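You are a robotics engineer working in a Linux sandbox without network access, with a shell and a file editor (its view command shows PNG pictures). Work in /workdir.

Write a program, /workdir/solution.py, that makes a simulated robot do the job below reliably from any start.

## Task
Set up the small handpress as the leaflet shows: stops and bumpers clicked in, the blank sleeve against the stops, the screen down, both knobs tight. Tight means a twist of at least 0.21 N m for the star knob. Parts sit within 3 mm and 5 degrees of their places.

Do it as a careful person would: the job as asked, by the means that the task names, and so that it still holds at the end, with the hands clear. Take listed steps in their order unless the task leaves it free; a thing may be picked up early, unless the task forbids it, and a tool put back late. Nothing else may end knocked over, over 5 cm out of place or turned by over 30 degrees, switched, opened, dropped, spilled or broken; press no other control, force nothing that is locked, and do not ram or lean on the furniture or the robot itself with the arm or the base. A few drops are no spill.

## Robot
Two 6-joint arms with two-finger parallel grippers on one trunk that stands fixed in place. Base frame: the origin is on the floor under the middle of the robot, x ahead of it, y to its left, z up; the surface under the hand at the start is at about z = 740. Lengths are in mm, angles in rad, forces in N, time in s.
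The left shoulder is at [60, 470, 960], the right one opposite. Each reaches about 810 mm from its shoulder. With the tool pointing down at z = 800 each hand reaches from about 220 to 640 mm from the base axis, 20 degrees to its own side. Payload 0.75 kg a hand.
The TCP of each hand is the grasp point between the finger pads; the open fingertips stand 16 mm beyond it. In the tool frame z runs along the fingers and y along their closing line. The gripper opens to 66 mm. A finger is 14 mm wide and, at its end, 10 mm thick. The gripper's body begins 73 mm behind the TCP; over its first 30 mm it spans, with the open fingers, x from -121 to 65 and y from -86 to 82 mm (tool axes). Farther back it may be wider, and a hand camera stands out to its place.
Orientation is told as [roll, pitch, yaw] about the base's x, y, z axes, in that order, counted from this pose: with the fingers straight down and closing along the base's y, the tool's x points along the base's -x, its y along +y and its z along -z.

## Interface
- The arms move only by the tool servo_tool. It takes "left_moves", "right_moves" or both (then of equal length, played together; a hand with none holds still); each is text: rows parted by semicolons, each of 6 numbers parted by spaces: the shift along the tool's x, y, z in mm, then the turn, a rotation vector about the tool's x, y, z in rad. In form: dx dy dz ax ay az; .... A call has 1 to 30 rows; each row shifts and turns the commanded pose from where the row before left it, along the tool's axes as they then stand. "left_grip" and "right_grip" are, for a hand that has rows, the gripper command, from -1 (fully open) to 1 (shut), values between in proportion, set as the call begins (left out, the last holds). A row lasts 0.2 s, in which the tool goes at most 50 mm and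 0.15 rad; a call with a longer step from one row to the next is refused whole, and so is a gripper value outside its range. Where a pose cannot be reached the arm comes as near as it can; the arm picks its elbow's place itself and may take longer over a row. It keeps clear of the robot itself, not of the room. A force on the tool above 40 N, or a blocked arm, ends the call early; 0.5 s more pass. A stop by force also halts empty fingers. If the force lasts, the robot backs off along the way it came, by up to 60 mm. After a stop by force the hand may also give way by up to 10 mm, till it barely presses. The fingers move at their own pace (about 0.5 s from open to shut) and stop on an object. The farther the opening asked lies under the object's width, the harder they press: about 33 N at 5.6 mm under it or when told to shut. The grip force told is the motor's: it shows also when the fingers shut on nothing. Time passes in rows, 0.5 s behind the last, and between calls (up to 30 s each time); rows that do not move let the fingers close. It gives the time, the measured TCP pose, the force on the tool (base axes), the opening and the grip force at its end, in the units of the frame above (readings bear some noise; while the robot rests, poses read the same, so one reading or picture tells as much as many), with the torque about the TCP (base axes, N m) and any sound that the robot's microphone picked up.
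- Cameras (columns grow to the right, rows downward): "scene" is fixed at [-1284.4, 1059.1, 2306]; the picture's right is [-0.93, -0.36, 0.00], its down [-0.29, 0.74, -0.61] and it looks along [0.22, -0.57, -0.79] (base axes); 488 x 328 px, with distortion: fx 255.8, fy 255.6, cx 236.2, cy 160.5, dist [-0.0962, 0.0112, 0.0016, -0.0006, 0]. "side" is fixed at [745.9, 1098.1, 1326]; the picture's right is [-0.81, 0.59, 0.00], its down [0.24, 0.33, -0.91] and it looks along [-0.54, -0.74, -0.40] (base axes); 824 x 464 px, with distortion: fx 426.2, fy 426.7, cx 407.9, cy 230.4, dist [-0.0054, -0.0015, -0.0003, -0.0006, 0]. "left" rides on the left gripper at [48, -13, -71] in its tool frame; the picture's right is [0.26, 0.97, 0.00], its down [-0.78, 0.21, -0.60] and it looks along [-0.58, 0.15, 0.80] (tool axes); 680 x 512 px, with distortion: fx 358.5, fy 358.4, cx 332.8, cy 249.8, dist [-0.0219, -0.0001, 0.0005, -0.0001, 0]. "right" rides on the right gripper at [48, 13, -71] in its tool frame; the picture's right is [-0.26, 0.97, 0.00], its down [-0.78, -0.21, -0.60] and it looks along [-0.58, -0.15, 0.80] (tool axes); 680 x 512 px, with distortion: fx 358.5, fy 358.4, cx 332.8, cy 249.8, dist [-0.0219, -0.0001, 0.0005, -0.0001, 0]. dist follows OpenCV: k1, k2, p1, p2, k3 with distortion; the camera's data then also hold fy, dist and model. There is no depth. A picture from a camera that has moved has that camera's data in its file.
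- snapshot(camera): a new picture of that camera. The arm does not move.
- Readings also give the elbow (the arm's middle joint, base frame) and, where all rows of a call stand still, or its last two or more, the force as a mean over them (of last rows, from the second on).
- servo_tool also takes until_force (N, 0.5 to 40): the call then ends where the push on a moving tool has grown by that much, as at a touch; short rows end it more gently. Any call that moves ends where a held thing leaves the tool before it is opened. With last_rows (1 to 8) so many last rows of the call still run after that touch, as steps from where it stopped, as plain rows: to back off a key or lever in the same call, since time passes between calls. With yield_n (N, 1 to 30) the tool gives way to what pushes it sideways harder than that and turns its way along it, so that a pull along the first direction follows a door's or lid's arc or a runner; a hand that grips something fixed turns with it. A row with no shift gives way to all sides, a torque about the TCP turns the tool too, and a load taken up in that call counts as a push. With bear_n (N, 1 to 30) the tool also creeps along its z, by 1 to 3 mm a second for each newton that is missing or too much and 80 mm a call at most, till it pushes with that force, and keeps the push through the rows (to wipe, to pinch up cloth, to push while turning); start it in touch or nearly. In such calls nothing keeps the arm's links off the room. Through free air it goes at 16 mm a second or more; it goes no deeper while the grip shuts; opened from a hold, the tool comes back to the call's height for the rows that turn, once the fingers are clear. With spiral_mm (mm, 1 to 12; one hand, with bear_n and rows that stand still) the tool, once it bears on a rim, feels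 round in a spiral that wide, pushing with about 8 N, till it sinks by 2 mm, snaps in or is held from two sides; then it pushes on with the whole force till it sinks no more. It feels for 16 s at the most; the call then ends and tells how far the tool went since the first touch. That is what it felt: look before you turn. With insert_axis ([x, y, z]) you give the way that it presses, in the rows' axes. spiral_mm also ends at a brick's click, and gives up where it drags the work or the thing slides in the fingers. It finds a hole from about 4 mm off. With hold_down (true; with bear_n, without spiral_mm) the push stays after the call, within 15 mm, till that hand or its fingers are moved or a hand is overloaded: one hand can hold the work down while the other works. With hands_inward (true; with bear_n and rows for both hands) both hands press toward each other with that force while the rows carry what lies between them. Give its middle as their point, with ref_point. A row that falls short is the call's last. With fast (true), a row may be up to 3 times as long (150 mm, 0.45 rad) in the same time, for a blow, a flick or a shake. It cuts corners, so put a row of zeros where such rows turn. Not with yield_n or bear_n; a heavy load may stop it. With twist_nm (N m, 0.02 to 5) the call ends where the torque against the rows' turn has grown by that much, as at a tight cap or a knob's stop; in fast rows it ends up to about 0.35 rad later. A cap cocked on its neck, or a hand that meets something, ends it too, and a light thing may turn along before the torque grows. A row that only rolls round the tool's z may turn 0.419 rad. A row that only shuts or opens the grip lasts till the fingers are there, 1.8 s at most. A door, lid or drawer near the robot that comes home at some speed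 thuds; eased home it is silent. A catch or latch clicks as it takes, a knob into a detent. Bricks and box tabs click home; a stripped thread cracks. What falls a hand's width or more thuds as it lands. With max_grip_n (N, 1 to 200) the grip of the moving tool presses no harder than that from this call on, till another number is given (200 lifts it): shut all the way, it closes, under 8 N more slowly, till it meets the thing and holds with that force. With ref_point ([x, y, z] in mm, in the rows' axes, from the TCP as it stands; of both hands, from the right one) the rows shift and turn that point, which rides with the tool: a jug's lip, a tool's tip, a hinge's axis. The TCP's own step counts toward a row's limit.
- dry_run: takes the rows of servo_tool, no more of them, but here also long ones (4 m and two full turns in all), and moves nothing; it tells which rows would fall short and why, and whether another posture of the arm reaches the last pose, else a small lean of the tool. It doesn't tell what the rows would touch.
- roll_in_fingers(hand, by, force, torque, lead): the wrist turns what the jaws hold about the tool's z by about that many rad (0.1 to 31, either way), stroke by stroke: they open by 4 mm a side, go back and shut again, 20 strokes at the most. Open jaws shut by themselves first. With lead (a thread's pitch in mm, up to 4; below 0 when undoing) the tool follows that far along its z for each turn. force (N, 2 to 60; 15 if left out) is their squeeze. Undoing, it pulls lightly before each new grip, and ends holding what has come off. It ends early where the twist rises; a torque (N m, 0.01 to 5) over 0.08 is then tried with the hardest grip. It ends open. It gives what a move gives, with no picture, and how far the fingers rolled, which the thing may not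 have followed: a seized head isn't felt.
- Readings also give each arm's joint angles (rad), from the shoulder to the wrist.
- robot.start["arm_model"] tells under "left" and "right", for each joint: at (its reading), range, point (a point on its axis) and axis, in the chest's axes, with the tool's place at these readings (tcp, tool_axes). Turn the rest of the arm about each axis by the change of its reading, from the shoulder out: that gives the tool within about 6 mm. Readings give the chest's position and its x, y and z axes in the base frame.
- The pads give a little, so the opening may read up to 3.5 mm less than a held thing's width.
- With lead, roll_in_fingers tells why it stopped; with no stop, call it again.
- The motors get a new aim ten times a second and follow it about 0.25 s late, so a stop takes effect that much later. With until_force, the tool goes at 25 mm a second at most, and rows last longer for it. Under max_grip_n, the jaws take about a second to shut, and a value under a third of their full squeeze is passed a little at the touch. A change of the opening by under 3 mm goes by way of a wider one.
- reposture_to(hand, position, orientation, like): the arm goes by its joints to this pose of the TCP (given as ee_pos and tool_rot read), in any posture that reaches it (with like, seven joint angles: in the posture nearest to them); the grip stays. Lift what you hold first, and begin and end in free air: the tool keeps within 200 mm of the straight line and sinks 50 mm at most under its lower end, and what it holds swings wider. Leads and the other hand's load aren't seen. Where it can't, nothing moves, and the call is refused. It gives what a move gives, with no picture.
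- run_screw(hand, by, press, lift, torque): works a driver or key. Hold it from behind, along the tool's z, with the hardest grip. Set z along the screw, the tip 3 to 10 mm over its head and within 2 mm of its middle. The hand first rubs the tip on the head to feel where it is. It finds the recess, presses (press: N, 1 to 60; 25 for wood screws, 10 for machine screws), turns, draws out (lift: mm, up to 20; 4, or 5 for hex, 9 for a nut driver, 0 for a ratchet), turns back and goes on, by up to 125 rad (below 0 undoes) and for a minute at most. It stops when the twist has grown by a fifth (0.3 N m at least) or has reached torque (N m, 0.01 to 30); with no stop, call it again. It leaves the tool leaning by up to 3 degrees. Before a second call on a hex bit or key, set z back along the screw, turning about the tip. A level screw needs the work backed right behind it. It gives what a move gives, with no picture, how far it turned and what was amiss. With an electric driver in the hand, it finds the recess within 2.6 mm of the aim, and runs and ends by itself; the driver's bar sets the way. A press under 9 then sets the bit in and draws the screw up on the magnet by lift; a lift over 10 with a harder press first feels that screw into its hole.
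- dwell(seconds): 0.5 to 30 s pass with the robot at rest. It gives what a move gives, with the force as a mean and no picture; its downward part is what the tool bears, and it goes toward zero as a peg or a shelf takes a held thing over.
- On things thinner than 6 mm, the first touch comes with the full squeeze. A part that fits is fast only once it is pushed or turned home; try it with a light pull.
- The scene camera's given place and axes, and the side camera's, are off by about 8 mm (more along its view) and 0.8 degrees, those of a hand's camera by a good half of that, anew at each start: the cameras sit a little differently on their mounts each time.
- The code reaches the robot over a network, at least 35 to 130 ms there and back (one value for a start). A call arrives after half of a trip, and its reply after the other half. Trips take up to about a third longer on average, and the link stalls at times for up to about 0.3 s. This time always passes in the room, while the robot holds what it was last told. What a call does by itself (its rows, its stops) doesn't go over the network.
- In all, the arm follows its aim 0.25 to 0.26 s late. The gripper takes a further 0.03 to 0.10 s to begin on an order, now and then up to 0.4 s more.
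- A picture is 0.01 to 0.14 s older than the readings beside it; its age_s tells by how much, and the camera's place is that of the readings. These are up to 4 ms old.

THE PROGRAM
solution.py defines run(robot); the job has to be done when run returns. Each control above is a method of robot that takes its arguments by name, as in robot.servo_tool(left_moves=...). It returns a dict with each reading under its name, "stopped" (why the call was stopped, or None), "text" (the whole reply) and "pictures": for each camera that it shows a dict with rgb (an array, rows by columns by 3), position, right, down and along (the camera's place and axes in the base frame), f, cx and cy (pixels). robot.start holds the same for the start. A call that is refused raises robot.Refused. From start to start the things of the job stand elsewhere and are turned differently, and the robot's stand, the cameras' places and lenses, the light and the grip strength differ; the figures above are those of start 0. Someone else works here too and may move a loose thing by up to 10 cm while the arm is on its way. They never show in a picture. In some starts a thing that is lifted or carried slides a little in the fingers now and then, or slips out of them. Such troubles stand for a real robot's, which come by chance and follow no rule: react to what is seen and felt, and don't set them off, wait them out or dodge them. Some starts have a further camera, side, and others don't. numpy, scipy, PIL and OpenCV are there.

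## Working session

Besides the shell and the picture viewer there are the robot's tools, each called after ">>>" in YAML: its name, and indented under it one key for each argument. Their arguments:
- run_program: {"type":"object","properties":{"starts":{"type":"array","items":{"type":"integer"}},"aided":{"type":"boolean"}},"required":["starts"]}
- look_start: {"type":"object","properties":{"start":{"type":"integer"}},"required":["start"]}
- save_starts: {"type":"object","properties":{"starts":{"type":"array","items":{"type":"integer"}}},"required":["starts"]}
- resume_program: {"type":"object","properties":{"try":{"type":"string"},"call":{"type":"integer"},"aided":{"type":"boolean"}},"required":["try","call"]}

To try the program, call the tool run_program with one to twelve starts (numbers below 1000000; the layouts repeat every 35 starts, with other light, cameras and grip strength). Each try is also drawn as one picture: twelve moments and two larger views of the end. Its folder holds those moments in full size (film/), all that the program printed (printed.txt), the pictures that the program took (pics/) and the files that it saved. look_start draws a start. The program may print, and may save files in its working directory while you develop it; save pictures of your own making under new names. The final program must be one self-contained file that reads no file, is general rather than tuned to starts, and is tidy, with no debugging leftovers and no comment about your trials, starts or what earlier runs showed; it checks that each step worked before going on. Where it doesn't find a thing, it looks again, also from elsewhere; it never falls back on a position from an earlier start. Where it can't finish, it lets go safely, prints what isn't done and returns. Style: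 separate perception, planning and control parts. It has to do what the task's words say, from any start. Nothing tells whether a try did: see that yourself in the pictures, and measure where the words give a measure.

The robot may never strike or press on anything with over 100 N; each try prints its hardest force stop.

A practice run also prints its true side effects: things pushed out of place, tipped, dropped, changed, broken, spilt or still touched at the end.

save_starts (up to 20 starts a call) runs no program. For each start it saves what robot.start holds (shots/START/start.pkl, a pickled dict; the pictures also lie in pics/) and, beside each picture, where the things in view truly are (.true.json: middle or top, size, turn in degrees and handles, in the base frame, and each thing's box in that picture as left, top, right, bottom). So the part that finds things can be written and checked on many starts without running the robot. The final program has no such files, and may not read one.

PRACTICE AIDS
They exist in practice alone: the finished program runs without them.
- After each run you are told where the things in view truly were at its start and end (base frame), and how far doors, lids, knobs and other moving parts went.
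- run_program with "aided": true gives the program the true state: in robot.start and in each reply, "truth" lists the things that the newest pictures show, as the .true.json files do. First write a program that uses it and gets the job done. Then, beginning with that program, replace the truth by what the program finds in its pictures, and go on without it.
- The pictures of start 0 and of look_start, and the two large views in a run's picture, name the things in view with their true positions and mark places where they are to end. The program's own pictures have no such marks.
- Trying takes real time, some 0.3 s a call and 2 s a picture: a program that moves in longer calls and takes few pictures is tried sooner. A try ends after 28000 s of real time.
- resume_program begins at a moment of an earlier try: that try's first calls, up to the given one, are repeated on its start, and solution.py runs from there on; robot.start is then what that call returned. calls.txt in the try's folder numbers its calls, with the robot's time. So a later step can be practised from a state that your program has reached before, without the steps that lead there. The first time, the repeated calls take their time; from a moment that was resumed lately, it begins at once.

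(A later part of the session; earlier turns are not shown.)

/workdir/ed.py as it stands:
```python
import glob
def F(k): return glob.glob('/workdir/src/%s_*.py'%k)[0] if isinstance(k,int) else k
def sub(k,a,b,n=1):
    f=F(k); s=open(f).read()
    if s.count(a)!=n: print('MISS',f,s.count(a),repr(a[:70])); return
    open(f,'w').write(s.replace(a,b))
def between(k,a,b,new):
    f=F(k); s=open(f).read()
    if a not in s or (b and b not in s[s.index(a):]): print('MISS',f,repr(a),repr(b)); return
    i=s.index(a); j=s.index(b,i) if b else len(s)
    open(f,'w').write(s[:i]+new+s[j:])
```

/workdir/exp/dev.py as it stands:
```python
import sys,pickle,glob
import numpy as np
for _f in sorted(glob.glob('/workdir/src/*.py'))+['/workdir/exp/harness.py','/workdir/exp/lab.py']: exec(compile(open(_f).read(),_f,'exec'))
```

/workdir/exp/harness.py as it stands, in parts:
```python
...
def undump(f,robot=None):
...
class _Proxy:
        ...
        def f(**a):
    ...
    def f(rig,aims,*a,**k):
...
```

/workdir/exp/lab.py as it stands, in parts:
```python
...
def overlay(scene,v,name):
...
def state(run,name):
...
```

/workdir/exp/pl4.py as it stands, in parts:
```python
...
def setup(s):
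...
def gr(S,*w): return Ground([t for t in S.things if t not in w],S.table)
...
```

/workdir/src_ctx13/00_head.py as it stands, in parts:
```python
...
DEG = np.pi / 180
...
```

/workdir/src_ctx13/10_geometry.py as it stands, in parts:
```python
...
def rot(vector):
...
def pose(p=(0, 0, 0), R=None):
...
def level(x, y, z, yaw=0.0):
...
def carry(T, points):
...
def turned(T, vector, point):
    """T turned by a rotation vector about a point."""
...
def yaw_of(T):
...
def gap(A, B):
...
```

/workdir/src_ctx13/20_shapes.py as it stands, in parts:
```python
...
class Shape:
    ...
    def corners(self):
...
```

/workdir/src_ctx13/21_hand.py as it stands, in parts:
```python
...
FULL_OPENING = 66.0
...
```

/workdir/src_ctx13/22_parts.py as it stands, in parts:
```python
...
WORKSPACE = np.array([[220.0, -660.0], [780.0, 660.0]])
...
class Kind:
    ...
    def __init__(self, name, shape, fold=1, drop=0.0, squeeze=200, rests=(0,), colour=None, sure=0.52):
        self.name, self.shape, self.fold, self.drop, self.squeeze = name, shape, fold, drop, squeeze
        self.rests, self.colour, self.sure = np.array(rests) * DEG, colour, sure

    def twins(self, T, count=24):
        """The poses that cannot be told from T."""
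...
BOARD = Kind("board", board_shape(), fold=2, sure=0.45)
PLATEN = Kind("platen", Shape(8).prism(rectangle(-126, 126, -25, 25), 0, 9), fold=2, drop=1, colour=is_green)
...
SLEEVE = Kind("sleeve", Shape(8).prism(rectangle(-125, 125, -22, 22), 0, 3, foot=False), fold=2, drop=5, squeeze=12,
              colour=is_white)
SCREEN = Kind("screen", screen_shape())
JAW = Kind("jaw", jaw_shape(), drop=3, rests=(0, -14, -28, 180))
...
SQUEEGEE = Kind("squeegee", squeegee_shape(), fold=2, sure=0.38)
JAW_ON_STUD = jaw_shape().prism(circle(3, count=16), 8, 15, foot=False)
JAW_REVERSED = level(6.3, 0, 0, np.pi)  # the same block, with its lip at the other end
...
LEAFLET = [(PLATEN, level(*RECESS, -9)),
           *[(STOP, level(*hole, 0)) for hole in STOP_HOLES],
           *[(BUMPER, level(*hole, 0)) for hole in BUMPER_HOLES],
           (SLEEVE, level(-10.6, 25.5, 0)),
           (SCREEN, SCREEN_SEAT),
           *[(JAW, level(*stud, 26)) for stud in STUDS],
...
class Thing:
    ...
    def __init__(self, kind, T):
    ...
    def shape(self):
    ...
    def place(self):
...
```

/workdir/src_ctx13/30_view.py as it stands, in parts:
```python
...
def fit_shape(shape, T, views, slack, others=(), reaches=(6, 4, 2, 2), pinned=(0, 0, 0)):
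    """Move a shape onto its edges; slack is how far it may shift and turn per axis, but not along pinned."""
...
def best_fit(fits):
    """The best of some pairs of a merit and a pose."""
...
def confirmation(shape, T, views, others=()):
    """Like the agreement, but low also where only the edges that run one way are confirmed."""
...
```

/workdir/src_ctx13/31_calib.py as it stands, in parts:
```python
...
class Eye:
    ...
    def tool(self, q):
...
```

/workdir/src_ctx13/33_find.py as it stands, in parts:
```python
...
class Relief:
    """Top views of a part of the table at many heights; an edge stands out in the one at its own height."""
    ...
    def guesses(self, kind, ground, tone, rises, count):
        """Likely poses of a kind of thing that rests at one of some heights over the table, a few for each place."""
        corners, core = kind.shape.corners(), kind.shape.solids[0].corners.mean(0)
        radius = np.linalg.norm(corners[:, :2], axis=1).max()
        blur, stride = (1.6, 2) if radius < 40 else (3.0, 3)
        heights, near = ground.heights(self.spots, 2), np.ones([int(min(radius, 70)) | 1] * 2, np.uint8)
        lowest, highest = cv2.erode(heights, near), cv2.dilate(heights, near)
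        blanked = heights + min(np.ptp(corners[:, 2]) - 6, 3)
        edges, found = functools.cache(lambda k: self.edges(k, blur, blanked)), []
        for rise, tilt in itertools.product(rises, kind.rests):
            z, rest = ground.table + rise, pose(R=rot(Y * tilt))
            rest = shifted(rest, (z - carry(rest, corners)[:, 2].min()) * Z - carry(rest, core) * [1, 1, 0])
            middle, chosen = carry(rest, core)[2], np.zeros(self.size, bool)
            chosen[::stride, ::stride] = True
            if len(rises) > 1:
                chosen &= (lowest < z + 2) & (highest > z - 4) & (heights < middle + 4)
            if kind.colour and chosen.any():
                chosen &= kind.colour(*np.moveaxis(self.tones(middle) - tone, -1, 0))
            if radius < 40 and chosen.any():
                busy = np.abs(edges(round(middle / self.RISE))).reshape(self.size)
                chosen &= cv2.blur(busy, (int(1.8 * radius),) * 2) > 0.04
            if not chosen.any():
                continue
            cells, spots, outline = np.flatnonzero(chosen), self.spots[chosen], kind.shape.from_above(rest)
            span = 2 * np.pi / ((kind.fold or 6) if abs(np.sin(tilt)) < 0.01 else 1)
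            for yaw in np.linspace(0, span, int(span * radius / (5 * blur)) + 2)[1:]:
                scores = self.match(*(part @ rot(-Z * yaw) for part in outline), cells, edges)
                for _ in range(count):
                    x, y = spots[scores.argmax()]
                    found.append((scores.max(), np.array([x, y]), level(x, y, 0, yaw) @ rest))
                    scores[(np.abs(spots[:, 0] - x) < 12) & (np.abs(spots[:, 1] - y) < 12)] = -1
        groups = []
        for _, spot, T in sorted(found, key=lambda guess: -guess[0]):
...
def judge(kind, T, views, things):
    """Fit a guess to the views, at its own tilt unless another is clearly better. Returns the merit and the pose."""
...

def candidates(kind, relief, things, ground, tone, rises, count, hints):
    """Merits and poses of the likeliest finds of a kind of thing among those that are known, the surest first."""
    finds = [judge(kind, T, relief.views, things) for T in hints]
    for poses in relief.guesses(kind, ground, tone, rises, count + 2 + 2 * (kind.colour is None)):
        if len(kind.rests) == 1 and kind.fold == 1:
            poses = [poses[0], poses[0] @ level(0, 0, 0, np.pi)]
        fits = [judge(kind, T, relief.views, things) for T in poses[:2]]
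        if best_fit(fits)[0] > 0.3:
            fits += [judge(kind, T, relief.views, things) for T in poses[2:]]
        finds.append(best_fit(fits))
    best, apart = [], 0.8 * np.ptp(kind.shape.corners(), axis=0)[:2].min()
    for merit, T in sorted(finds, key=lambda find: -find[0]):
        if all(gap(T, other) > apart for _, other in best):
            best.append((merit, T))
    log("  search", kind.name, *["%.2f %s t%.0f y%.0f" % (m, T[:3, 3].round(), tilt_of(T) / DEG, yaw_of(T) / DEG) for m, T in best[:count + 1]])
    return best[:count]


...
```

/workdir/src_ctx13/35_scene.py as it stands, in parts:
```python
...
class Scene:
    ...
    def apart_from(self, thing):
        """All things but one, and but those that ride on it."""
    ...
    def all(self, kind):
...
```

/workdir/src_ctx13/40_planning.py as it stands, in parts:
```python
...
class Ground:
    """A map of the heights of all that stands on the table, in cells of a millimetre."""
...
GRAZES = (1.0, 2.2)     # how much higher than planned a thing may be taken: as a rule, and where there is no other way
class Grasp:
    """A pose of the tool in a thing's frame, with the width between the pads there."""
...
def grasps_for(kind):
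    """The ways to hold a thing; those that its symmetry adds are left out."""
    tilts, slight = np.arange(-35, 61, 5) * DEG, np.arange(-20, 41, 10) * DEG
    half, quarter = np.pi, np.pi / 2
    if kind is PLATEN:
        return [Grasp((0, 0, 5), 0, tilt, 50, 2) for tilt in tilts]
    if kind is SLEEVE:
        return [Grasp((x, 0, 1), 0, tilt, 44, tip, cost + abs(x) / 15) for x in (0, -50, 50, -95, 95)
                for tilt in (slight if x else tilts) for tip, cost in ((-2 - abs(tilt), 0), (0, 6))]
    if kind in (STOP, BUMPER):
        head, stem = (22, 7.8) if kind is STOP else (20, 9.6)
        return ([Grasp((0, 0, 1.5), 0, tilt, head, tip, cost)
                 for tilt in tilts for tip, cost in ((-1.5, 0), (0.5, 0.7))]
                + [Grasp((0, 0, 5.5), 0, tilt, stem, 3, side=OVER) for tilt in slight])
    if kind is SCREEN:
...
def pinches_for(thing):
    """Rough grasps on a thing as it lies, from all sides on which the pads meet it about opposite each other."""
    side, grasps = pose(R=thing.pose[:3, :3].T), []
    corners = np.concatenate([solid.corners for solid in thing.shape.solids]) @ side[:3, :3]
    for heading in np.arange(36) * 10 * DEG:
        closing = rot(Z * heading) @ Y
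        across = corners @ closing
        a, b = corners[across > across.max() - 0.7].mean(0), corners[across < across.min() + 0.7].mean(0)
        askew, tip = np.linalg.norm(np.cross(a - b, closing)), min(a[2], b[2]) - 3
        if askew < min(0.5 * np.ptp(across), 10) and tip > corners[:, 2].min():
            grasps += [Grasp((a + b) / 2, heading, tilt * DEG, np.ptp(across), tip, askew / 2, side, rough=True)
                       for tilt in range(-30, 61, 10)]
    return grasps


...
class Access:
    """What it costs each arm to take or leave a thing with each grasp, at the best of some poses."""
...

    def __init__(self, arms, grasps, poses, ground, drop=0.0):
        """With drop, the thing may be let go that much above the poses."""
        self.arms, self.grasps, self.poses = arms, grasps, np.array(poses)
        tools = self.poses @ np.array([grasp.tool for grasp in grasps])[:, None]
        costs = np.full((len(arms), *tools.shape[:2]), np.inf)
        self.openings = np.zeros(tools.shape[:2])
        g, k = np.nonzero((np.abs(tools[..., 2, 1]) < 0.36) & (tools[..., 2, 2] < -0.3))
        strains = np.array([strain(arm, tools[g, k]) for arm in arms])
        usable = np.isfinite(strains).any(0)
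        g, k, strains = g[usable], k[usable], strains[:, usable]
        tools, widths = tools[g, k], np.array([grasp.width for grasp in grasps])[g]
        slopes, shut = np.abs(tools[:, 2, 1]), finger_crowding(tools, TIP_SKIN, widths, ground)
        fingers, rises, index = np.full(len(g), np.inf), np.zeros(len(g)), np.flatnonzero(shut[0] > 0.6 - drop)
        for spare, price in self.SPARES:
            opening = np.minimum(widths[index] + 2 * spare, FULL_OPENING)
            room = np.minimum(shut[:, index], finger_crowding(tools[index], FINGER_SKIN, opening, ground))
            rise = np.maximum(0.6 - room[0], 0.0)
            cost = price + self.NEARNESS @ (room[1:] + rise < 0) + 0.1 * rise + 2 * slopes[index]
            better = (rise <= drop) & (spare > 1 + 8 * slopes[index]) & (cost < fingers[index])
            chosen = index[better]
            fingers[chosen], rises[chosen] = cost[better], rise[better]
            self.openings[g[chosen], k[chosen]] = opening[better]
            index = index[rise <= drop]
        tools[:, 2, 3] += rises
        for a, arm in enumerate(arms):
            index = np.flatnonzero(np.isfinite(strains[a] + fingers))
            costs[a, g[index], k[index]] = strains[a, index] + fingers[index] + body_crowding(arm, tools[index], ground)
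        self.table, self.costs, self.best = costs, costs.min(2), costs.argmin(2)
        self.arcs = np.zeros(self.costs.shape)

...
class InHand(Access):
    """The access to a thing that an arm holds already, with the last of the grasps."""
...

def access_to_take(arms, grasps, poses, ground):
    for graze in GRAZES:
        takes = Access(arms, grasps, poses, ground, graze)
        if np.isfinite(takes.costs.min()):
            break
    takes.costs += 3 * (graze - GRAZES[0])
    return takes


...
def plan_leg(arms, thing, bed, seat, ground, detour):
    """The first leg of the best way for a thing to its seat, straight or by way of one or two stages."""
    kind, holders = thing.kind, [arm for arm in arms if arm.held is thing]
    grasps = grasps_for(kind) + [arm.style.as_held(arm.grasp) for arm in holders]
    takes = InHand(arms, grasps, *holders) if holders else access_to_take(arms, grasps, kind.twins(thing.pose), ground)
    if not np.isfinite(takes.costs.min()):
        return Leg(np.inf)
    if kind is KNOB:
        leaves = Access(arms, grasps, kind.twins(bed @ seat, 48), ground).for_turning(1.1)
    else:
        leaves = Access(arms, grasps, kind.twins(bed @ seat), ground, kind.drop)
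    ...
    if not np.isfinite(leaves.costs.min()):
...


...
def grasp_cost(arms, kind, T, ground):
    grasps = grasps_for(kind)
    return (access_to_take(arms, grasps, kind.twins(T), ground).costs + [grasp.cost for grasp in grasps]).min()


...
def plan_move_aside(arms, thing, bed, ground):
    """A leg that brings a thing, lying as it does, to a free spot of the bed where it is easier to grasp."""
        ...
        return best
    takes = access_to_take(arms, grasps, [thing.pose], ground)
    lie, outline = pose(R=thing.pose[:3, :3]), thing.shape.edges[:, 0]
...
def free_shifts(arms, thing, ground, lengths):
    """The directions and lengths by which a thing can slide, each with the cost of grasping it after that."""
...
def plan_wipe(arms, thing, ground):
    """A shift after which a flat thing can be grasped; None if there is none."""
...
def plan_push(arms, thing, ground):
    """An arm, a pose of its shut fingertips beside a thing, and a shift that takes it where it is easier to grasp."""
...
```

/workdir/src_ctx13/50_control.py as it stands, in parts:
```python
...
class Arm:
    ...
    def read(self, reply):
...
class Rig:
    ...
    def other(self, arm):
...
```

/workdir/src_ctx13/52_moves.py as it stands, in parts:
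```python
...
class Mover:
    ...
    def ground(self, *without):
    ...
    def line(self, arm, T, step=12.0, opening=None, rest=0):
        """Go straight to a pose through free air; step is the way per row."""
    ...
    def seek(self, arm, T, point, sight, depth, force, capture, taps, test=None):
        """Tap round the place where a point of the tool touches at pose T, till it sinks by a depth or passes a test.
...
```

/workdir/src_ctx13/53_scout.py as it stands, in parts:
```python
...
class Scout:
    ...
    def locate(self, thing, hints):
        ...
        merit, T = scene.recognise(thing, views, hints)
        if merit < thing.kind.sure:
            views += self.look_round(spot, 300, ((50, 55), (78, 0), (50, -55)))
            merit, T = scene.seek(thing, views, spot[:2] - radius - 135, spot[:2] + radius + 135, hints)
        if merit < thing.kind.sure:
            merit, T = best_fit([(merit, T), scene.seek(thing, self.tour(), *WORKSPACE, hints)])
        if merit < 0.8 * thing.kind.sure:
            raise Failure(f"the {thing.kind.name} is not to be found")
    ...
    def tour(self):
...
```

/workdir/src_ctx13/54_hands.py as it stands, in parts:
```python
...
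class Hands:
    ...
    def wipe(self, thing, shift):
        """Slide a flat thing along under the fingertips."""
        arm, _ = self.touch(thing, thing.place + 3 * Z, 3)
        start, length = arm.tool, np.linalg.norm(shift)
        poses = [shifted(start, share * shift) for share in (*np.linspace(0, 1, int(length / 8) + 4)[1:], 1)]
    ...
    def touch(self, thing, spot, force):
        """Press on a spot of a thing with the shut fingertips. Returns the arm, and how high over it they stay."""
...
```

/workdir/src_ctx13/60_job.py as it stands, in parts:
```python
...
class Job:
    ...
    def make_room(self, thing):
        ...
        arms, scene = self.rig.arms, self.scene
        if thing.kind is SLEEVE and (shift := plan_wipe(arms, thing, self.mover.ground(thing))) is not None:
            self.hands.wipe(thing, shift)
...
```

```bash
cd /workdir; export OMP_NUM_THREADS=1 OPENBLAS_NUM_THREADS=1; python3 - <<'E'
from ed import *
sub(22,'''        self.rests, self.colour, self.sure = np.array(rests) * DEG, colour, sure
''','''        self.rests, self.colour, self.sure = [rot(Y * tilt * DEG) for tilt in rests], colour, sure

    def leaning(self, *rolls):
        """This kind as it lies when one of its long sides is propped up, by one of some angles in degrees."""
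        kind = copy.copy(self)
        kind.rests = [rot(X * roll * DEG) for roll in rolls]
        return kind
''')
sub(33,'''        for rise, tilt in itertools.product(rises, kind.rests):
            z, rest = ground.table + rise, pose(R=rot(Y * tilt))
''','''        for rise, R in itertools.product(rises, kind.rests):
            z, rest = ground.table + rise, pose(R=R)
''')
sub(33,"if abs(np.sin(tilt)) < 0.01 else 1)","if abs(R[2, 2]) > 0.999 else 1)")
sub(33,"        if len(kind.rests) == 1 and kind.fold == 1:","        if kind.fold == 1 and kind is not JAW:")
E
grep -n "rests" src/*.py
cat > exp/lean.py <<'E'
exec(open('/workdir/exp/dev.py').read())
import time
def log(*a): print(*a)
cases=[('057_start107',['322_left','324_left','326_left','328_left','330_left'],PLATEN),('057_start87',['389_right','391_right','393_right','395_right','397_right'],SCREEN),
('057_start107',['371_left','373_left','375_left','377_left','379_left'],PLATEN),('057_start87',['438_right','440_right','442_right','444_right','446_right'],SCREEN)]
for run,names,kind in cases[int(sys.argv[1])::2]:
    st=[state(run,n) for n in names]; views=[s[0] for s in st]; scene=st[-1][1]; thing=scene.all(kind)[0]
    radius=np.linalg.norm(thing.shape.corners(),axis=1).max(); spot=thing.place
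    known=scene.apart_from(thing); low,high=spot[:2]-radius-135,spot[:2]+radius+135
    relief = Relief(views, np.maximum(low, WORKSPACE[0]), np.minimum(high, WORKSPACE[1]),[other for other in known if other.kind is SQUEEGEE])
    t=time.time()
    m,T=best_fit(candidates(kind.leaning(*((20,40,60) if kind is PLATEN else (8,16,24,32))), relief, known, Ground(known, scene.table), scene.tone, range(0,37,3), 1, []))
    print(time.time()-t,m,T[:3,3],T[2,:3]); m,T=judge(kind,T,views,known); print(m,T[:3,3],T[2,:3])
    thing.pose=T; overlay(scene,views[0],'v/lean_%s_%s.jpg'%(kind.name,names[0]))
E
(python3 exp/lean.py 0 > /tmp/a0 2>&1 & python3 exp/lean.py 1 > /tmp/a1 2>&1; wait); cat /tmp/a0 /tmp/a1; python3 mont.py v/a.png 2 0.7 v/lean_*.jpg
```

```text
src/22_parts.py:91:    def __init__(self, name, shape, fold=1, drop=0.0, squeeze=200, rests=(0,), colour=None, sure=0.52):
src/22_parts.py:93:        self.rests, self.colour, self.sure = [rot(Y * tilt * DEG) for tilt in rests], colour, sure
src/22_parts.py:98:        kind.rests = [rot(X * roll * DEG) for roll in rolls]
src/22_parts.py:136:STOP = Kind("stop", peg_shape(11, 5, 3.9), fold=0, drop=4, rests=(0, 48, 90, 180), colour=is_red)
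src/22_parts.py:137:BUMPER = Kind("bumper", peg_shape(10, 6, 4.8), fold=0, drop=4, rests=(0, 57, 90, 180), colour=is_black)
src/22_parts.py:141:JAW = Kind("jaw", jaw_shape(), drop=3, rests=(0, -14, -28, 180))
src/22_parts.py:142:KNOB = Kind("knob", knob_shape(), fold=0, rests=(0, 54, 90, 180), colour=is_black)
src/33_find.py:79:        """Likely poses of a kind of thing that rests at one of some heights over the table, a few for each place."""
src/33_find.py:87:        for rise, R in itertools.product(rises, kind.rests):
  search platen 0.72 [478. 226. 757.] t54 y-179
6.7651143074035645 0.7214200585253822 [477.62 225.88 756.78] [0.   0.81 0.59]
0.760327353613874 [477.6  225.88 756.79] [0.   0.81 0.59]
  search platen 0.72 [477. 226. 757.] t54 y-179
6.383274555206299 0.7224191398222086 [477.49 225.92 757.07] [0.   0.81 0.59]
0.7614673995399822 [477.5  225.93 757.08] [0.   0.81 0.59]
  search screen 0.31 [429.  14. 772.] t16 y-175 0.24 [ 453. -405.  764.] t8 y96
25.18806552886963 0.3072370054726041 [429.07  13.6  771.93] [0.   0.28 0.96]
0.31377766397048557 [429.11  13.44 772.35] [-0.    0.27  0.96]
  search screen 0.31 [429.  14. 772.] t16 y-175
27.617790460586548 0.30990187179720263 [429.22  13.66 771.94] [0.   0.27 0.96]
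0.3143542710719244 [429.3   13.51 772.28] [-0.    0.27  0.96]
```

View /workdir/v/a.png

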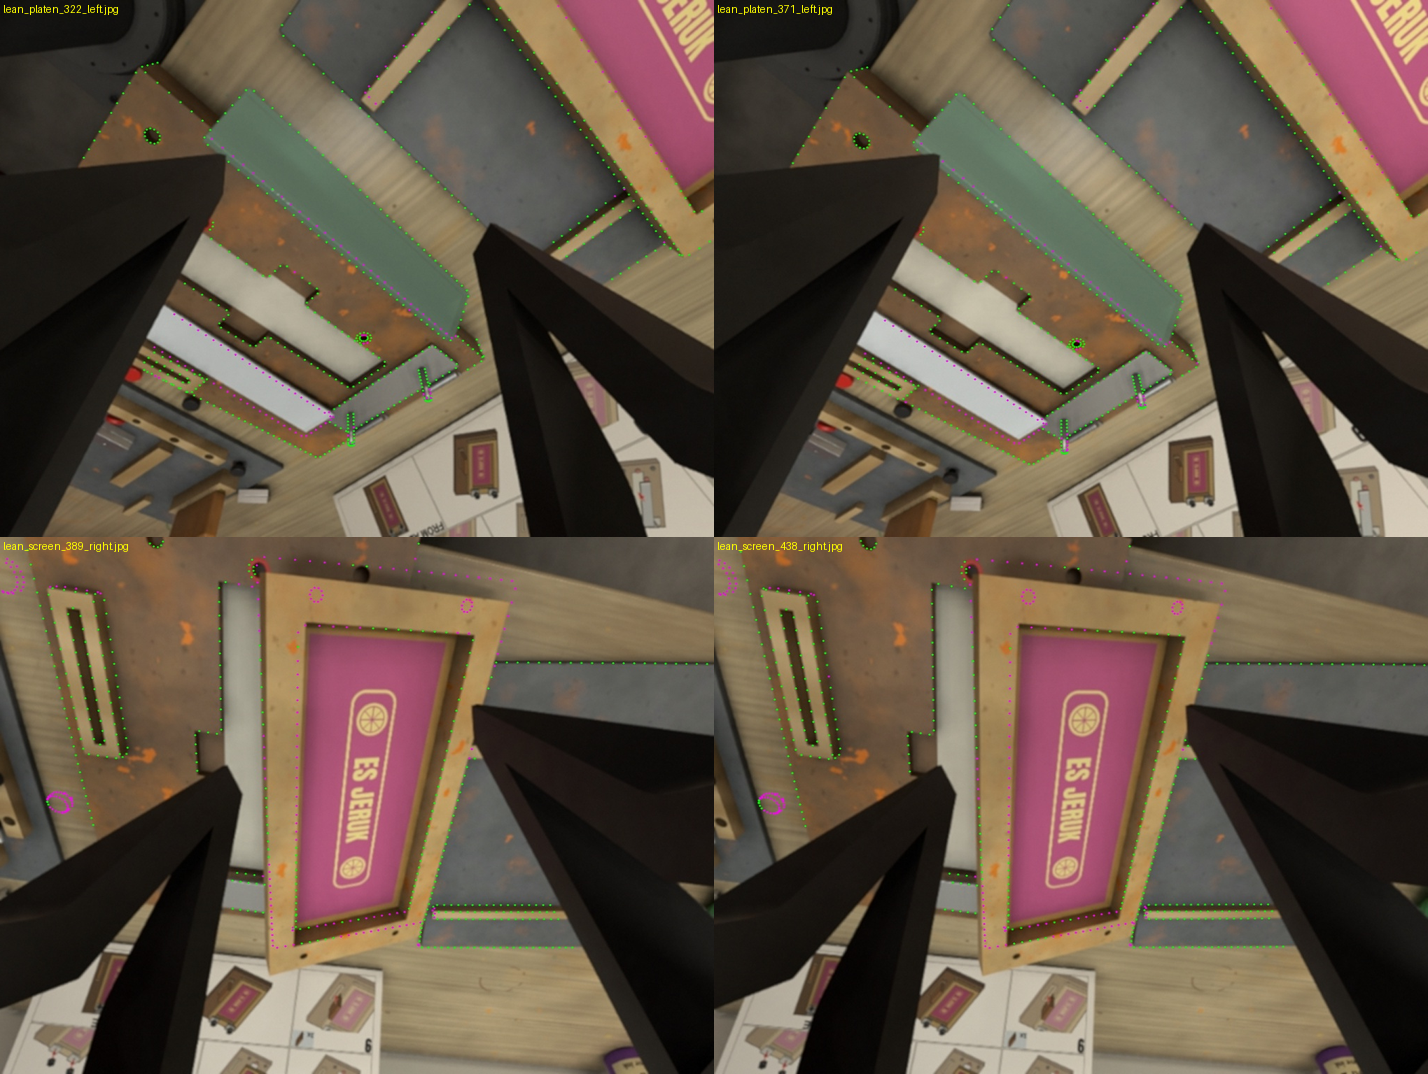

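```bash
cd /workdir; sed -n 95,196p src/30_view.py
```

```text
                cv2.fillConvexPoly(mask, cv2.convexHull(self.pixels(corners).astype(np.int32)), 0)
        return mask

    def shows(self, points):
        pixels = np.round(self.project(points)).astype(int)
        height, width = self.rgb.shape[:2]
        u, v = np.clip(pixels[..., 0], 0, width - 1), np.clip(pixels[..., 1], 0, height - 1)
        return (self.free()[v, u] > 0) & ((points - self.origin) @ self.pose[:3, 2] > 20)


class Edges:
    """The edge points of a posed shape that one view shows."""

    def __init__(self, view, shape, T, others=()):
        eye = carry(inverse(T), view.origin)
        points = carry(T, shape.edges[:, 0])
        index = np.flatnonzero(shape.facing(eye) & view.shows(points))
        for other, S in [(shape, T), *others] if len(index) else []:
            back = inverse(S)
            local, eye = carry(back, points), carry(back, view.origin)
            for solid in other.in_the_way(local, eye):
                index = index[~solid.hides(local[index], eye, -0.2 if other is shape else 0.0)]
        self.view, self.index, self.points = view, index, points[index]
        self.pixels = view.project(self.points)
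        slopes = view.slopes(self.points)
        self.along = unit(np.einsum("nij,nj->ni", slopes, shape.edges[index, 1] @ T[:3, :3].T))
        self.across = self.along[:, ::-1] * [1, -1]
        self.slopes = np.einsum("ni,nij->nj", self.across, slopes)

    def contrast(self, reach):
        """Offsets across the edges, and how strong an edge the picture has at each."""
        offsets = np.arange(-reach - 2, reach + 3.0)
        line = self.pixels[:, None] + self.across[:, None] * offsets[:, None]
        left, middle, right = (sample(self.view.rgb, line + k * self.along[:, None]) for k in (-1.5, 0, 1.5))
        mean = (left + middle + right) / 3
        across = colour_step(mean[:, 2:] - mean[:, :-2], mean[:, 1:-1])
        along = colour_step(right - left, mean)[:, 1:-1] / 1.5
        return offsets[1:-1], np.maximum(across - 0.7 * along, 0)

    def search(self, reach):
        """Per point: how many pixels away the likeliest edge lies, and its weight."""
        if not len(self.index):
            return np.zeros(0), np.zeros(0)
        offsets, strength = self.contrast(reach)
        before, at, after = strength[:, :-2], strength[:, 1:-1], strength[:, 2:]
        merit = np.sqrt(at) * (at >= before) * (at >= after) * np.exp(-0.7 * (offsets[1:-1] / reach) ** 2)
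        n, k = np.arange(len(merit)), merit.argmax(1)
        a, b, c = before[n, k], at[n, k], after[n, k]
        found = offsets[k + 1] + np.clip(0.5 * (a - c) / np.minimum(a - 2 * b + c, -1e-6), -0.5, 0.5)
        return found, np.clip((b - 0.02) / 0.08, 0, 1) * (merit[n, k] > 0)

    def support(self):
        """Per point, from 0 to 1: does the picture have an edge right there?"""
        found, weight = self.search(2)
        return weight * np.exp(-0.5 * (found / 0.9) ** 2)

    def rows(self, about):
        """Change of each offset with a twist of the shape about a point."""
        return np.c_[self.slopes, np.cross(self.points - about, self.slopes)]


def robust_solve(rows, found, weight, scale, stiffness, pull):
    """The step x that best meets rows @ x = found and stays near pull, with few false edges heeded."""
    step = np.zeros(rows.shape[1])
    for width in (3 * scale, 1.5 * scale, scale, scale):
        w = weight / (1 + ((rows @ step - found) / width) ** 2) ** 2 / max(1.0, scale) ** 2
        step = np.linalg.solve(rows.T @ (rows * w[:, None]) + stiffness, rows.T @ (w * found) + stiffness @ pull)
    return step


def fit_shape(shape, T, views, slack, others=(), reaches=(6, 4, 2, 2), pinned=(0, 0, 0)):
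    """Move a shape onto its edges; slack is how far it may shift and turn per axis, but not along pinned."""
    start, stiffness = T, np.diag(1 / np.asarray(slack, float) ** 2)
    stiffness[:3, :3] += 50 * np.outer(pinned, pinned)
    for reach in reaches:
        seen = [Edges(view, shape, T, others) for view in views]
        found, weight = np.concatenate([edges.search(reach) for edges in seen], 1)
        rows = np.concatenate([edges.rows(T[:3, 3]) for edges in seen])
        T = nudged(T, robust_solve(rows, found, weight, 0.4 * reach, stiffness, twist_between(T, start)))
    return T


def best_fit(fits):
    """The best of some pairs of a merit and a pose."""
    return max(fits, key=lambda fit: fit[0])


def agreement(shape, T, views, others=()):
    """The share of a shape's edges that the views confirm, and how many points tell so."""
    support = np.concatenate([Edges(view, shape, T, others).support() for view in views])
    return support.sum() / (len(support) + 8), len(support)


def confirmation(shape, T, views, others=()):
    """Like the agreement, but low also where only the edges that run one way are confirmed."""
    seen = [Edges(view, shape, T, others) for view in views]
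    support = np.concatenate([edges.support() for edges in seen])
    tangents = np.concatenate([shape.edges[edges.index, 1] for edges in seen])
    shares = [(support[along].sum() + 2) / (along.sum() + 4) for along in np.abs(tangents[:, :2].T) > 0.7]
    return min(support.sum() / (len(support) + 8), 1.5 * min(shares))
```

```bash
cd /workdir; export OMP_NUM_THREADS=1 OPENBLAS_NUM_THREADS=1; cat > exp/lean2.py <<'E'
exec(open('/workdir/exp/dev.py').read())
import time
def log(*a): print(*a)
cases=[('057_start107',['322_left','324_left','326_left','328_left','330_left'],PLATEN),('057_start87',['389_right','391_right','393_right','395_right','397_right'],SCREEN),
('057_start107',['371_left','373_left','375_left','377_left','379_left'],PLATEN),('057_start87',['438_right','440_right','442_right','444_right','446_right'],SCREEN),
('057_start87',['487_right','489_right','491_right','493_right','495_right'],SCREEN),('057_start87',['536_right','538_right','540_right','542_right','544_right'],SCREEN)]
def propped(kind,merit,T,views,things):
    others=[(t.shape,t.pose) for t in things if gap(t.pose,T)<320]
    high=kind.shape.corners().max(0)
    for _ in range(4):
        starts=[T@turned(np.eye(4),sign*axis*20/abs(high@way),high*(way+Z))@level(0,0,0,yaw) for axis,ways in ((X,(Y,-Y)),(Y,(X,-X))) for way in ways for sign in (.5,-.5) for yaw in (0,np.pi)[:3-kind.fold]]
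        fits=[fit_shape(kind.shape,S,views,(10,10,10,.2,.2,.1),others,(20,14,9,6,4,2,2)) for S in starts]
        fits=[(confirmation(kind.shape,S,views,others),S) for S in fits]
        print(' '.join('%.2f'%f[0] for f in fits))
        better=best_fit(fits)
        if better[0]<merit+.02: break
        merit,T=better
    return merit,T
for run,names,kind in cases[int(sys.argv[1])::2]:
    st=[state(run,n) for n in names]; views=[s[0] for s in st]; scene=st[-1][1]; thing=scene.all(kind)[0]
    radius=np.linalg.norm(thing.shape.corners(),axis=1).max(); spot=thing.place
    known=scene.apart_from(thing); low,high=spot[:2]-radius-135,spot[:2]+radius+135
    m,T=scene.seek(thing,views,low,high,[thing.pose]); t=time.time()
    m,T=propped(kind,m,T,views,known)
    print(time.time()-t,m,T[:3,3],T[2,:3],yaw_of(T)/DEG)
    thing.pose=T; overlay(scene,views[0],'v/lean_%s_%s.jpg'%(kind.name,names[0]))
E
(python3 exp/lean2.py 0 > /tmp/a0 2>&1 & python3 exp/lean2.py 1 > /tmp/a1 2>&1; wait); cat /tmp/a0 /tmp/a1
```

```text
  search platen 0.30 [432. 236. 768.] t0 y-179 0.10 [374. 236. 770.] t0 y91
0.24 0.26 0.26 0.17 0.11 0.28 0.18 0.25
1.0281953811645508 0.3033298485636936 [431.64 235.57 768.08] [0. 0. 1.] -179.23328775204948
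  search platen 0.24 [431. 236. 768.] t0 y-179 0.10 [374. 236. 770.] t0 y91
0.24 0.19 0.18 0.17 0.12 0.25 0.14 0.18
0.9011163711547852 0.23569170208175677 [431.43 235.64 768.07] [0. 0. 1.] -179.23173615575487
  search screen 0.26 [431.  14. 753.] t0 y-174
0.30 0.29 0.32 0.31 0.24 0.39 0.26 0.30 0.32 0.31 0.26 0.28 0.19 0.20 0.30 0.31
0.39 0.32 0.87 0.74 0.44 0.30 0.37 0.33 0.87 0.74 0.40 0.30 0.38 0.31 0.87 0.74
0.44 0.30 0.32 0.33 0.87 0.74 0.42 0.38 0.87 0.74 0.81 0.31 0.35 0.29 0.87 0.74
11.141172409057617 0.8659764230859508 [438.95  13.53 782.46] [ 0.05 -0.37  0.93] 3.2437851922602814
  search screen 0.25 [431.  14. 752.] t0 y-174
0.29 0.30 0.33 0.32 0.30 0.39 0.26 0.31 0.33 0.33 0.28 0.29 0.20 0.21 0.28 0.31
0.40 0.30 0.87 0.74 0.44 0.29 0.37 0.33 0.87 0.74 0.36 0.30 0.39 0.31 0.87 0.74
0.44 0.30 0.31 0.32 0.87 0.74 0.42 0.39 0.87 0.74 0.87 0.32 0.35 0.29 0.87 0.74
11.006240129470825 0.8730894118255604 [439.03  13.59 782.37] [ 0.05 -0.37  0.93] 3.235497760121291
  search screen 0.25 [431.  14. 753.] t0 y-174
0.29 0.30 0.31 0.30 0.27 0.37 0.27 0.30 0.32 0.32 0.29 0.28 0.19 0.21 0.29 0.31
0.35 0.32 0.87 0.74 0.44 0.29 0.37 0.33 0.87 0.74 0.38 0.30 0.36 0.30 0.87 0.74
0.40 0.30 0.32 0.32 0.87 0.74 0.42 0.39 0.87 0.74 0.87 0.32 0.35 0.30 0.87 0.74
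9.711493730545044 0.8705217089136885 [439.14  13.72 782.32] [ 0.05 -0.37  0.93] 3.2455263796733815
  search screen 0.25 [431.  14. 753.] t0 y-174
0.32 0.31 0.32 0.31 0.26 0.39 0.28 0.30 0.33 0.31 0.26 0.28 0.20 0.21 0.27 0.31
0.39 0.33 0.87 0.75 0.44 0.30 0.38 0.32 0.87 0.75 0.33 0.30 0.39 0.31 0.87 0.75
0.44 0.30 0.31 0.32 0.87 0.75 0.40 0.38 0.87 0.75 0.87 0.32 0.35 0.29 0.87 0.75
10.0392906665802 0.870516101608009 [438.99  13.64 782.36] [ 0.05 -0.37  0.93] 3.220017146147607
```

```bash
cd /workdir; export OMP_NUM_THREADS=1 OPENBLAS_NUM_THREADS=1; cp src_ctx13/22_parts.py src_ctx13/33_find.py src/; python3 - <<'E'
from ed import *
sub(33,'''def candidates(kind, relief''','''def fit_propped(kind, merit, T, views, things):
    """Improve on a poor fit of a long thing, which may lie propped up on one of its sides or ends."""
    others = [(thing.shape, thing.pose) for thing in things if gap(thing.pose, T) < 320]
    high = kind.shape.corners().max(0)
    moves = [turned(np.eye(4), np.cross(way, Z) * lift / abs(high @ way), high * (way + Z)) @ level(0, 0, 0, yaw)
             for way in (X, -X, Y, -Y) for lift in (10, -10) for yaw in (0, np.pi)[:3 - kind.fold]]
    for _ in range(4):
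        poses = [fit_shape(kind.shape, T @ move, views, (10, 10, 10, 0.2, 0.2, 0.1), others, (20, 14, 9, 6, 4, 2, 2))
                 for move in moves]
        better = best_fit((confirmation(kind.shape, S, views, others), S) for S in poses)
        if better[0] < merit + 0.02:
            break
        merit, T = better
    return judge(kind, T, views, things)


def candidates(kind, relief''')
sub(53,'''        if merit < thing.kind.sure:
            merit, T = best_fit([(merit, T), scene.seek(thing, self.tour(), *WORKSPACE, hints)])
''','''        if merit < thing.kind.sure:
            fits = [(merit, T), scene.seek(thing, self.tour(), *WORKSPACE, hints)]
            if best_fit(fits)[0] < thing.kind.sure and thing.kind in (PLATEN, SLEEVE, SCREEN):
                fits.append(fit_propped(thing.kind, merit, T, views, scene.apart_from(thing)))
            merit, T = best_fit(fits)
''')
sub(40,"if askew < min(0.5 * np.ptp(across), 10) and tip > corners[:, 2].min():","if askew < min(0.5 * np.ptp(across), 10) and tip > corners[:, 2].min() and np.ptp(across) < FULL_OPENING - 6:")
sub(40,'''        return [Grasp((0, 0, 5), 0, tilt, 50, 2) for tilt in tilts]
''','''        return [Grasp((x, 0, 5), 0, tilt, 50, 2, abs(x) / 4) for x in (0, -55, 55) for tilt in (slight if x else tilts)]
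''')
sub(40,'''        g, k = np.nonzero((np.abs(tools[..., 2, 1]) < 0.36) & (tools[..., 2, 2] < -0.3))
''','''        g, k = np.nonzero((np.abs(tools[..., 2, 1]) < slope) & (tools[..., 2, 2] < -0.3))
''')
sub(40,'''    def __init__(self, arms, grasps, poses, ground, drop=0.0):
        """With drop, the thing may be let go that much above the poses."""
''','''    def __init__(self, arms, grasps, poses, ground, drop=0.0, slope=0.36):
        """With drop, the thing may be let go that much above the poses. Slope limits the tilt of the closing line."""
''')
sub(40,'''def access_to_take(arms, grasps, poses, ground):
    for graze in GRAZES:
        takes = Access(arms, grasps, poses, ground, graze)
''','''def access_to_take(arms, kind, grasps, poses, ground):
    for graze in GRAZES:
        takes = Access(arms, grasps, poses, ground, graze, 0.55 if kind in LONG else 0.36)
''')
sub(40,'''    takes = InHand(arms, grasps, *holders) if holders else access_to_take(arms, grasps, kind.twins(thing.pose), ground)
''','''    takes = (InHand(arms, grasps, *holders) if holders
             else access_to_take(arms, kind, grasps, kind.twins(thing.pose), ground))
''')
sub(40,"(access_to_take(arms, grasps, kind.twins(T), ground).costs","(access_to_take(arms, kind, grasps, kind.twins(T), ground).costs")
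sub(40,"takes = access_to_take(arms, grasps, [thing.pose], ground)","takes = access_to_take(arms, thing.kind, grasps, [thing.pose], ground)")
sub(53,"thing.kind in (PLATEN, SLEEVE, SCREEN):","thing.kind in LONG:")
sub(22,'''JAW_ON_STUD = ''','''FLAT, LONG = (PLATEN, SLEEVE), (PLATEN, SLEEVE, SCREEN)
JAW_ON_STUD = ''')
sub(60,"if thing.kind is SLEEVE and (shift","if thing.kind in FLAT and (shift")
sub(54,'''        arm, _ = self.touch(thing, thing.place + 3 * Z, 3)
''','''        arm, _ = self.touch(thing, carry(thing.pose, thing.shape.corners()[:, 2].max() * Z), 3)
''')
E
grep -n "FLAT\|LONG\b" src/*.py | head -20; grep -n "access_to_take" src/*.py exp/pl4.py
cat > exp/lean3.py <<'E'
exec(open('/workdir/exp/dev.py').read())
import time
def log(*a): print(*a)
def arms_of(run):
    J=undump('/workdir/runs/056_start38/s0.pkl'); return J.rig.arms
E
ls runs/056_start38/*.pkl | head -3; cat exp/pl4.py; sed -n 1,80p exp/harness.py
```

```text
src/22_parts.py:138:FLAT, LONG = (PLATEN, SLEEVE), (PLATEN, SLEEVE, SCREEN)
src/40_planning.py:313:        takes = Access(arms, grasps, poses, ground, graze, 0.55 if kind in LONG else 0.36)
src/53_scout.py:107:            if best_fit(fits)[0] < thing.kind.sure and thing.kind in LONG:
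src/60_job.py:96:        if thing.kind in FLAT and (shift := plan_wipe(arms, thing, self.mover.ground(thing))) is not None:
src/40_planning.py:311:def access_to_take(arms, kind, grasps, poses, ground):
src/40_planning.py:375:             else access_to_take(arms, kind, grasps, kind.twins(thing.pose), ground))
src/40_planning.py:463:    return (access_to_take(arms, kind, grasps, kind.twins(T), ground).costs + [grasp.cost for grasp in grasps]).min()
src/40_planning.py:490:    takes = access_to_take(arms, thing.kind, grasps, [thing.pose], ground)
runs/056_start38/s0.pkl
runs/056_start38/s1.pkl
runs/056_start38/s10.pkl
exec(open('/workdir/exp/dev.py').read())
log=lambda *a:None
def setup(s):
    S=undump('/workdir/scenes/%d.pkl'%s); st=pickle.load(open(f'/workdir/shots/{s}/start.pkl','rb')); A=[Arm(h,st) for h in HANDS]
    for a in A: a.span=max(SPAN+a.side*S.bed.place[1],a.span)
    return S,A
def gr(S,*w): return Ground([t for t in S.things if t not in w],S.table)
def pull(S,A):
    bed=S.bed; way=plan_pull(A,bed,gr(S,*filter(bed.carries,S.things)))
    if way>=8:
        arm,T=plan_hook(A,bed.pose,gr(S))
        if arm is None: return ' nohook'
        S.move_bed(shifted(bed.pose,-way*X)); return ' pull%d'%way
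    return ''
def settle(S,t,tray):
    if t.kind is JAW and not tray.carries(t) and 0.3<tilt_of(t.pose)<1:
        T=level(*t.place[:2],0,yaw_of(t.pose))@pose(R=rot(Y*-14*DEG)); T[2,3]+=S.table-carry(T,t.shape.edges[:,0])[:,2].min(); t.pose=T
def sim(s,upto=None):
    S,A=setup(s); out='%d:'%s; t0=time.time()
    for n,(kind,seat) in enumerate(LEAFLET):
        if S.loose(SCREEN): out+=pull(S,A)
        if n==upto: return S,A
        C=S.loose(kind)
        if not C: out+=' ?'; continue
        for rnd in range(3):
            legs=[plan_leg(A,t,S.bed.pose,seat,gr(S,t),2) for t in C]; t,leg=min(zip(C,legs),key=lambda p:p[1].cost); C=[t]
            if np.isfinite(leg.cost):
                out+=' %s%.0f%s%s'%(kind.name[:2],leg.cost,'s'*leg.staged,'h'*(leg.take.arm is not leg.leave.arm)+('/%.0f'%(leg.leave.arc/DEG) if leg.leave.arc else '')); break
            out+=' %s![%s t%.0f]'%(kind.name,t.place.round(),tilt_of(t.pose)/DEG)
            L=plan_move_aside(A,t,S.bed.pose,gr(S,t))
            if L.take: t.pose=L.leave.pose; out+=' aside%.0f'%L.cost; continue
            sh=[(tr,x) for tr in S.all(TRAY) if (x:=plan_tray_shift(A,t,tr,S.things,S.table)) is not None]
            if sh: S.put(sh[0][0],shifted(sh[0][0].pose,sh[0][1])); out+=' tray%s'%sh[0][1][:2].round(); settle(S,t,sh[0][0]); continue
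            try: a,T,w=plan_push(A,t,gr(S,t)); t.pose=shifted(t.pose,w-3*unit(w)); out+=' push%s'%w[:2].round()
            except Failure: out+=' NOPUSH'; break
        else: out+=' GIVEUP'
        S.settle(t,seat)
    print(out,'%.0fs'%(time.time()-t0),flush=True)
if __name__=='__main__':
    for s in map(int,sys.argv[1:]): sim(s)
import pickle, sys, types, time, traceback
np.set_printoptions(precision=2,suppress=True,linewidth=200)
class _P(pickle.Pickler):
    def persistent_id(s,o):
        if isinstance(o,_Proxy): return 'robot'
        if isinstance(o,type) and globals().get(o.__name__) is o and o.__module__==Failure.__module__: return 'g:'+o.__name__
        if isinstance(o,Kind): return 'g:'+[k for k,v in globals().items() if v is o and k.isupper()][0]
    def reducer_override(s,o):
        if type(o).__module__==Failure.__module__ and not isinstance(o,(type,types.FunctionType,BaseException,tuple)):
            return (object.__new__,(type(o),),o.__dict__)
        return NotImplemented
class _U(pickle.Unpickler):
    robot=None
    def persistent_load(s,k): return s.robot if k=='robot' else globals()[k[2:]]
def dump(o,f):
    with open(f,'wb') as h: _P(h).dump(o)
def undump(f,robot=None):
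    with open(f,'rb') as h: u=_U(h); u.robot=robot; return u.load()
class _Proxy:
    def __init__(s,robot): s._r=robot; s.n=0; s.start=robot.start; s.Refused=robot.Refused; s.truth={}; s.t=0; s.note(robot.start)
    def note(s,r):
        s.t=r.get('t',s.t)
        if r.get('truth'):
            s.last=r['truth']
            for t in r['truth']: s.truth[(t['name'],tuple(t['centre']))]=t
    def __getattr__(s,k):
        def f(**a):
            s.n+=1; r=getattr(s._r,k)(**a); s.note(r); return r
        return f
_LOG=[None]
def log(*a):
    if _LOG[0] is None: _LOG[0]=open('log.txt','w')
    print(*a,file=_LOG[0],flush=True)
SURVEY = [(0.68, 0.3, 1.39, 0.41, 1.45, 0.61), (0.68, 0.35, 1.57, 0.39, 0.89, 1.43),
          (-0.05, 0.51, 1.22, 0.62, 1.43, 1.24), (-0.33, 0.66, 0.98, 0.58, 1.94, 0.81),
          (0.14, 0.52, 1.08, 0.33, 1.93, 0.36), (-0.38, 0.34, 1.42, 0.09, 1.87, -0.72),
          (0.22, 0.11, 1.76, -0.51, 1.48, -1.45), (0.8, 0.25, 1.65, -0.63, 0.85, -1.57),
          (0.68, 0.6, 0.99, -0.58, 1.71, -0.51), (0.35, -0.1, 1.95, -0.3, 1.35, 0.2)]
def survey(rig):
    views=[]
    for q in np.array(SURVEY):
        rig.follow({arm: rig.sweep(arm, q) for arm in rig.arms}, rest=2)
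        views += [rig.look(arm) for arm in rig.arms]
    return views
def truth_pose(t):
    c=np.array(t['centre']); R=rot(Z*t.get('yaw',0)*DEG); n=t['name']
    if n=='press bed': return BED,level(c[0],c[1],770,(t['yaw']+90)*DEG)
    if n=='glass platen': return PLATEN,level(c[0],c[1],c[2]-4.2,(t['yaw']+90)*DEG)
    if n=='sleeve screen': return SCREEN,level(c[0],c[1],c[2]-10,(t['yaw']+90)*DEG)
    if n=='screen board': return BOARD,level(c[0],c[1],748,(t['yaw']+90)*DEG)
    if n=='blank sleeve': return SLEEVE,level(c[0],c[1],c[2]-1.2,t['yaw']*DEG)
    if n=='small squeegee': return SQUEEGEE,level(c[0],c[1],c[2]-36.3,t['yaw']*DEG)
    if n=='star knob': return KNOB,level(c[0],c[1],c[2]-11.2,t['yaw']*DEG)
    if n=='clamp jaw': return JAW,pose(c,R@rot(Z*90*DEG)@rot(-Y*t['tilt']*DEG))@pose((-3.2,0,0))
    if n in('register stop','screen bumper'): return (STOP if n[0]=='r' else BUMPER),pose(c,R@rot(X*t['tilt']*DEG))@pose((0,0,1.9 if n[0]=='r' else 1))
    return None,None

def truth_things(truth):
    out=[]
    for t in truth:
        k,T=truth_pose(t)
        if t['name']=='fittings board': k,T=TRAY,level(*t['centre'][:2],748,(t['yaw']+90)*DEG)
        if k is not None and not any(o.kind is k and gap(o.pose,T)<10 for o in out): out.append(Thing(k,T))
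    return out
_TR=[None]
def _traced(send):
    def f(rig,aims,*a,**k):
        q0={arm:arm.q for arm in aims}; r=send(rig,aims,*a,**k)
        if _TR[0] is None: _TR[0]=open('trace.txt','w')
        for arm in aims:
            g=lambda v:' '.join('%6.1f'%x for x in v*1e3)
            print(getattr(rig.robot,'n',0),arm.name[0],'%2d'%len(aims[arm]),'q',' '.join('%5.2f'%x for x in arm.q),'| dq',g(arm.q-q0[arm]),'| lag',g(np.array(aims[arm][-1])-arm.q),'| sag',g(arm.sag),'| play',g(arm.play),'|',[l for l in rig.reply['text'].split('\n') if not l.startswith(('right_','chest','left_','t:','left joints','right joints'))],file=_TR[0],flush=True)
        return r
    return f
Rig.send=_traced(Rig.send)

def tilt_of(T):
    return np.arccos(np.clip(T[2, 2], -1, 1))
```

```bash
cd /workdir; export OMP_NUM_THREADS=1 OPENBLAS_NUM_THREADS=1; python3 - <<'E'
from ed import *
sub(40,"50, 2, abs(x) / 4) for x in (0, -55, 55) for tilt in (slight if x else tilts)]","50, 2, abs(x) / 3) for x in (0, -25, 25) for tilt in (slight if x else tilts)]")
E
cat > exp/lean3.py <<'E'
exec(open('/workdir/exp/pl4.py').read().split("if __name__")[0])
_,A=setup(87%35)
for name,kind,T in (('246_right',PLATEN,None),('279_right',PLATEN,None),('329_right',PLATEN,None),('397_right',SCREEN,1)):
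    v,S,h=state('057_start87',name); t=S.all(kind)[0]
    if T:
        views=[state('057_start87',n)[0] for n in ['389_right','391_right','393_right','395_right','397_right']]
        m,T=S.seek(t,views,t.place[:2]-314,t.place[:2]+314,[t.pose]); m,t.pose=fit_propped(kind,m,T,views,S.apart_from(t)); print(m)
    seat=next(s for k,s in LEAFLET if k is kind); g=gr(S,t)
    L=plan_leg(A,t,S.bed.pose,seat,g,2); print(name,t.place,t.pose[2,:3],'bed',S.bed.place,'leg',L.cost,L.take and (L.take.arm.name,L.take.opening,L.take.grasp.tool[:3,3]))
    if kind is PLATEN:
        print(' board',S.all(BOARD)[0].place,yaw_of(S.all(BOARD)[0].pose)/DEG)
        print(' wipe',plan_wipe(A,t,g),'aside',plan_move_aside(A,t,S.bed.pose,g).cost,[(w[:2].round(1).tolist(),l,c) for w,l,c in free_shifts(A,t,g,(12,30,60,110,160))])
        try: print(' push',plan_push(A,t,g)[2])
        except Failure as f: print(f)
E
python3 exp/lean3.py; sed -n 1,195p src/52_moves.py | grep -n "def \|class "
```

```text
246_right [425.59  55.15 742.5 ] [ 0.02 -0.09  1.  ] bed [ 430.41 -103.5   767.67] leg inf None
 board [466.26 225.52 745.68] 9.821513163151124
 wipe [ 6.   10.39  0.  ] aside inf [([1.0, 0.0], 12, np.float64(inf)), ([1.0, 0.0], 30, np.float64(inf)), ([1.0, 0.0], 60, np.float64(inf)), ([1.0, 0.0], 110, np.float64(inf)), ([1.0, 0.0], 160, np.float64(inf)), ([0.9, 0.5], 12, np.float64(2.4091904514723663)), ([0.5, 0.9], 12, np.float64(0.9265806292388501)), ([-0.9, 0.5], 12, np.float64(2.3811804554072187)), ([-1.0, 0.0], 12, np.float64(inf)), ([-1.0, 0.0], 30, np.float64(inf)), ([-1.0, 0.0], 60, np.float64(inf)), ([-1.0, 0.0], 110, np.float64(inf)), ([-0.9, -0.5], 12, np.float64(inf)), ([0.9, -0.5], 12, np.float64(inf))]
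 push [28.  0.  0.]
279_right [438.96  63.39 737.09] [-0. -0.  1.] bed [ 430.53 -103.46  767.59] leg inf None
 board [466.26 225.52 745.68] 9.821513163151124
 wipe [110.   0.   0.] aside inf [([1.0, 0.0], 12, np.float64(inf)), ([1.0, 0.0], 30, np.float64(inf)), ([1.0, 0.0], 60, np.float64(inf)), ([1.0, 0.0], 110, np.float64(4.326805435192905)), ([1.0, 0.0], 160, np.float64(inf))]
 push [93.  0.  0.]
329_right [443.68  65.71 737.31] [-0.  0.  1.] bed [ 430.4  -103.53  767.73] leg inf None
 board [466.26 225.52 745.68] 9.821513163151124
 wipe [110.   0.   0.] aside inf [([1.0, 0.0], 110, np.float64(3.8696499272799287)), ([1.0, 0.0], 160, np.float64(inf))]
 push [93.  0.  0.]
0.8729010517309529
397_right [439.03  13.59 782.37] [ 0.05 -0.37  0.93] bed [ 430.08 -103.54  767.88] leg 2.1148488918789137 ('left', np.float64(52.0), array([-1.34, 69.  , 21.37]))
9:def blend(A, B, share):
13:class Mover:
16:    def __init__(self, rig, scene):
19:    def ground(self, *without):
23:    def joints(arm, T):
30:    def above(arm, T, height):
39:    def straight(self, arm, A, B, step):
44:    def run(self, arm, path, opening=None, rest=0):
50:    def line(self, arm, T, step=12.0, opening=None, rest=0):
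54:    def travel(self, arm, goal, opening=None, rest=0):
71:    def park(self, arm):
75:    def rise(self, arm, height, step=10.0, rest=0):
78:    def hover(self, arm, T, distance, opening):
87:    def grip(self, arm, opening, force=200):
90:    def bear(self, arm, poses, force, point, **options):
95:    def drag(self, arm, shift):
113:    def swung(arm, T, point, height):
118:    def lower(self, arm, point, way, force, wiggle=1.0):
131:    def seek(self, arm, T, point, sight, depth, force, capture, taps, test=None):
140:        def here():
143:        def caught(offset):
184:    def is_tied(self, arm, point):
```

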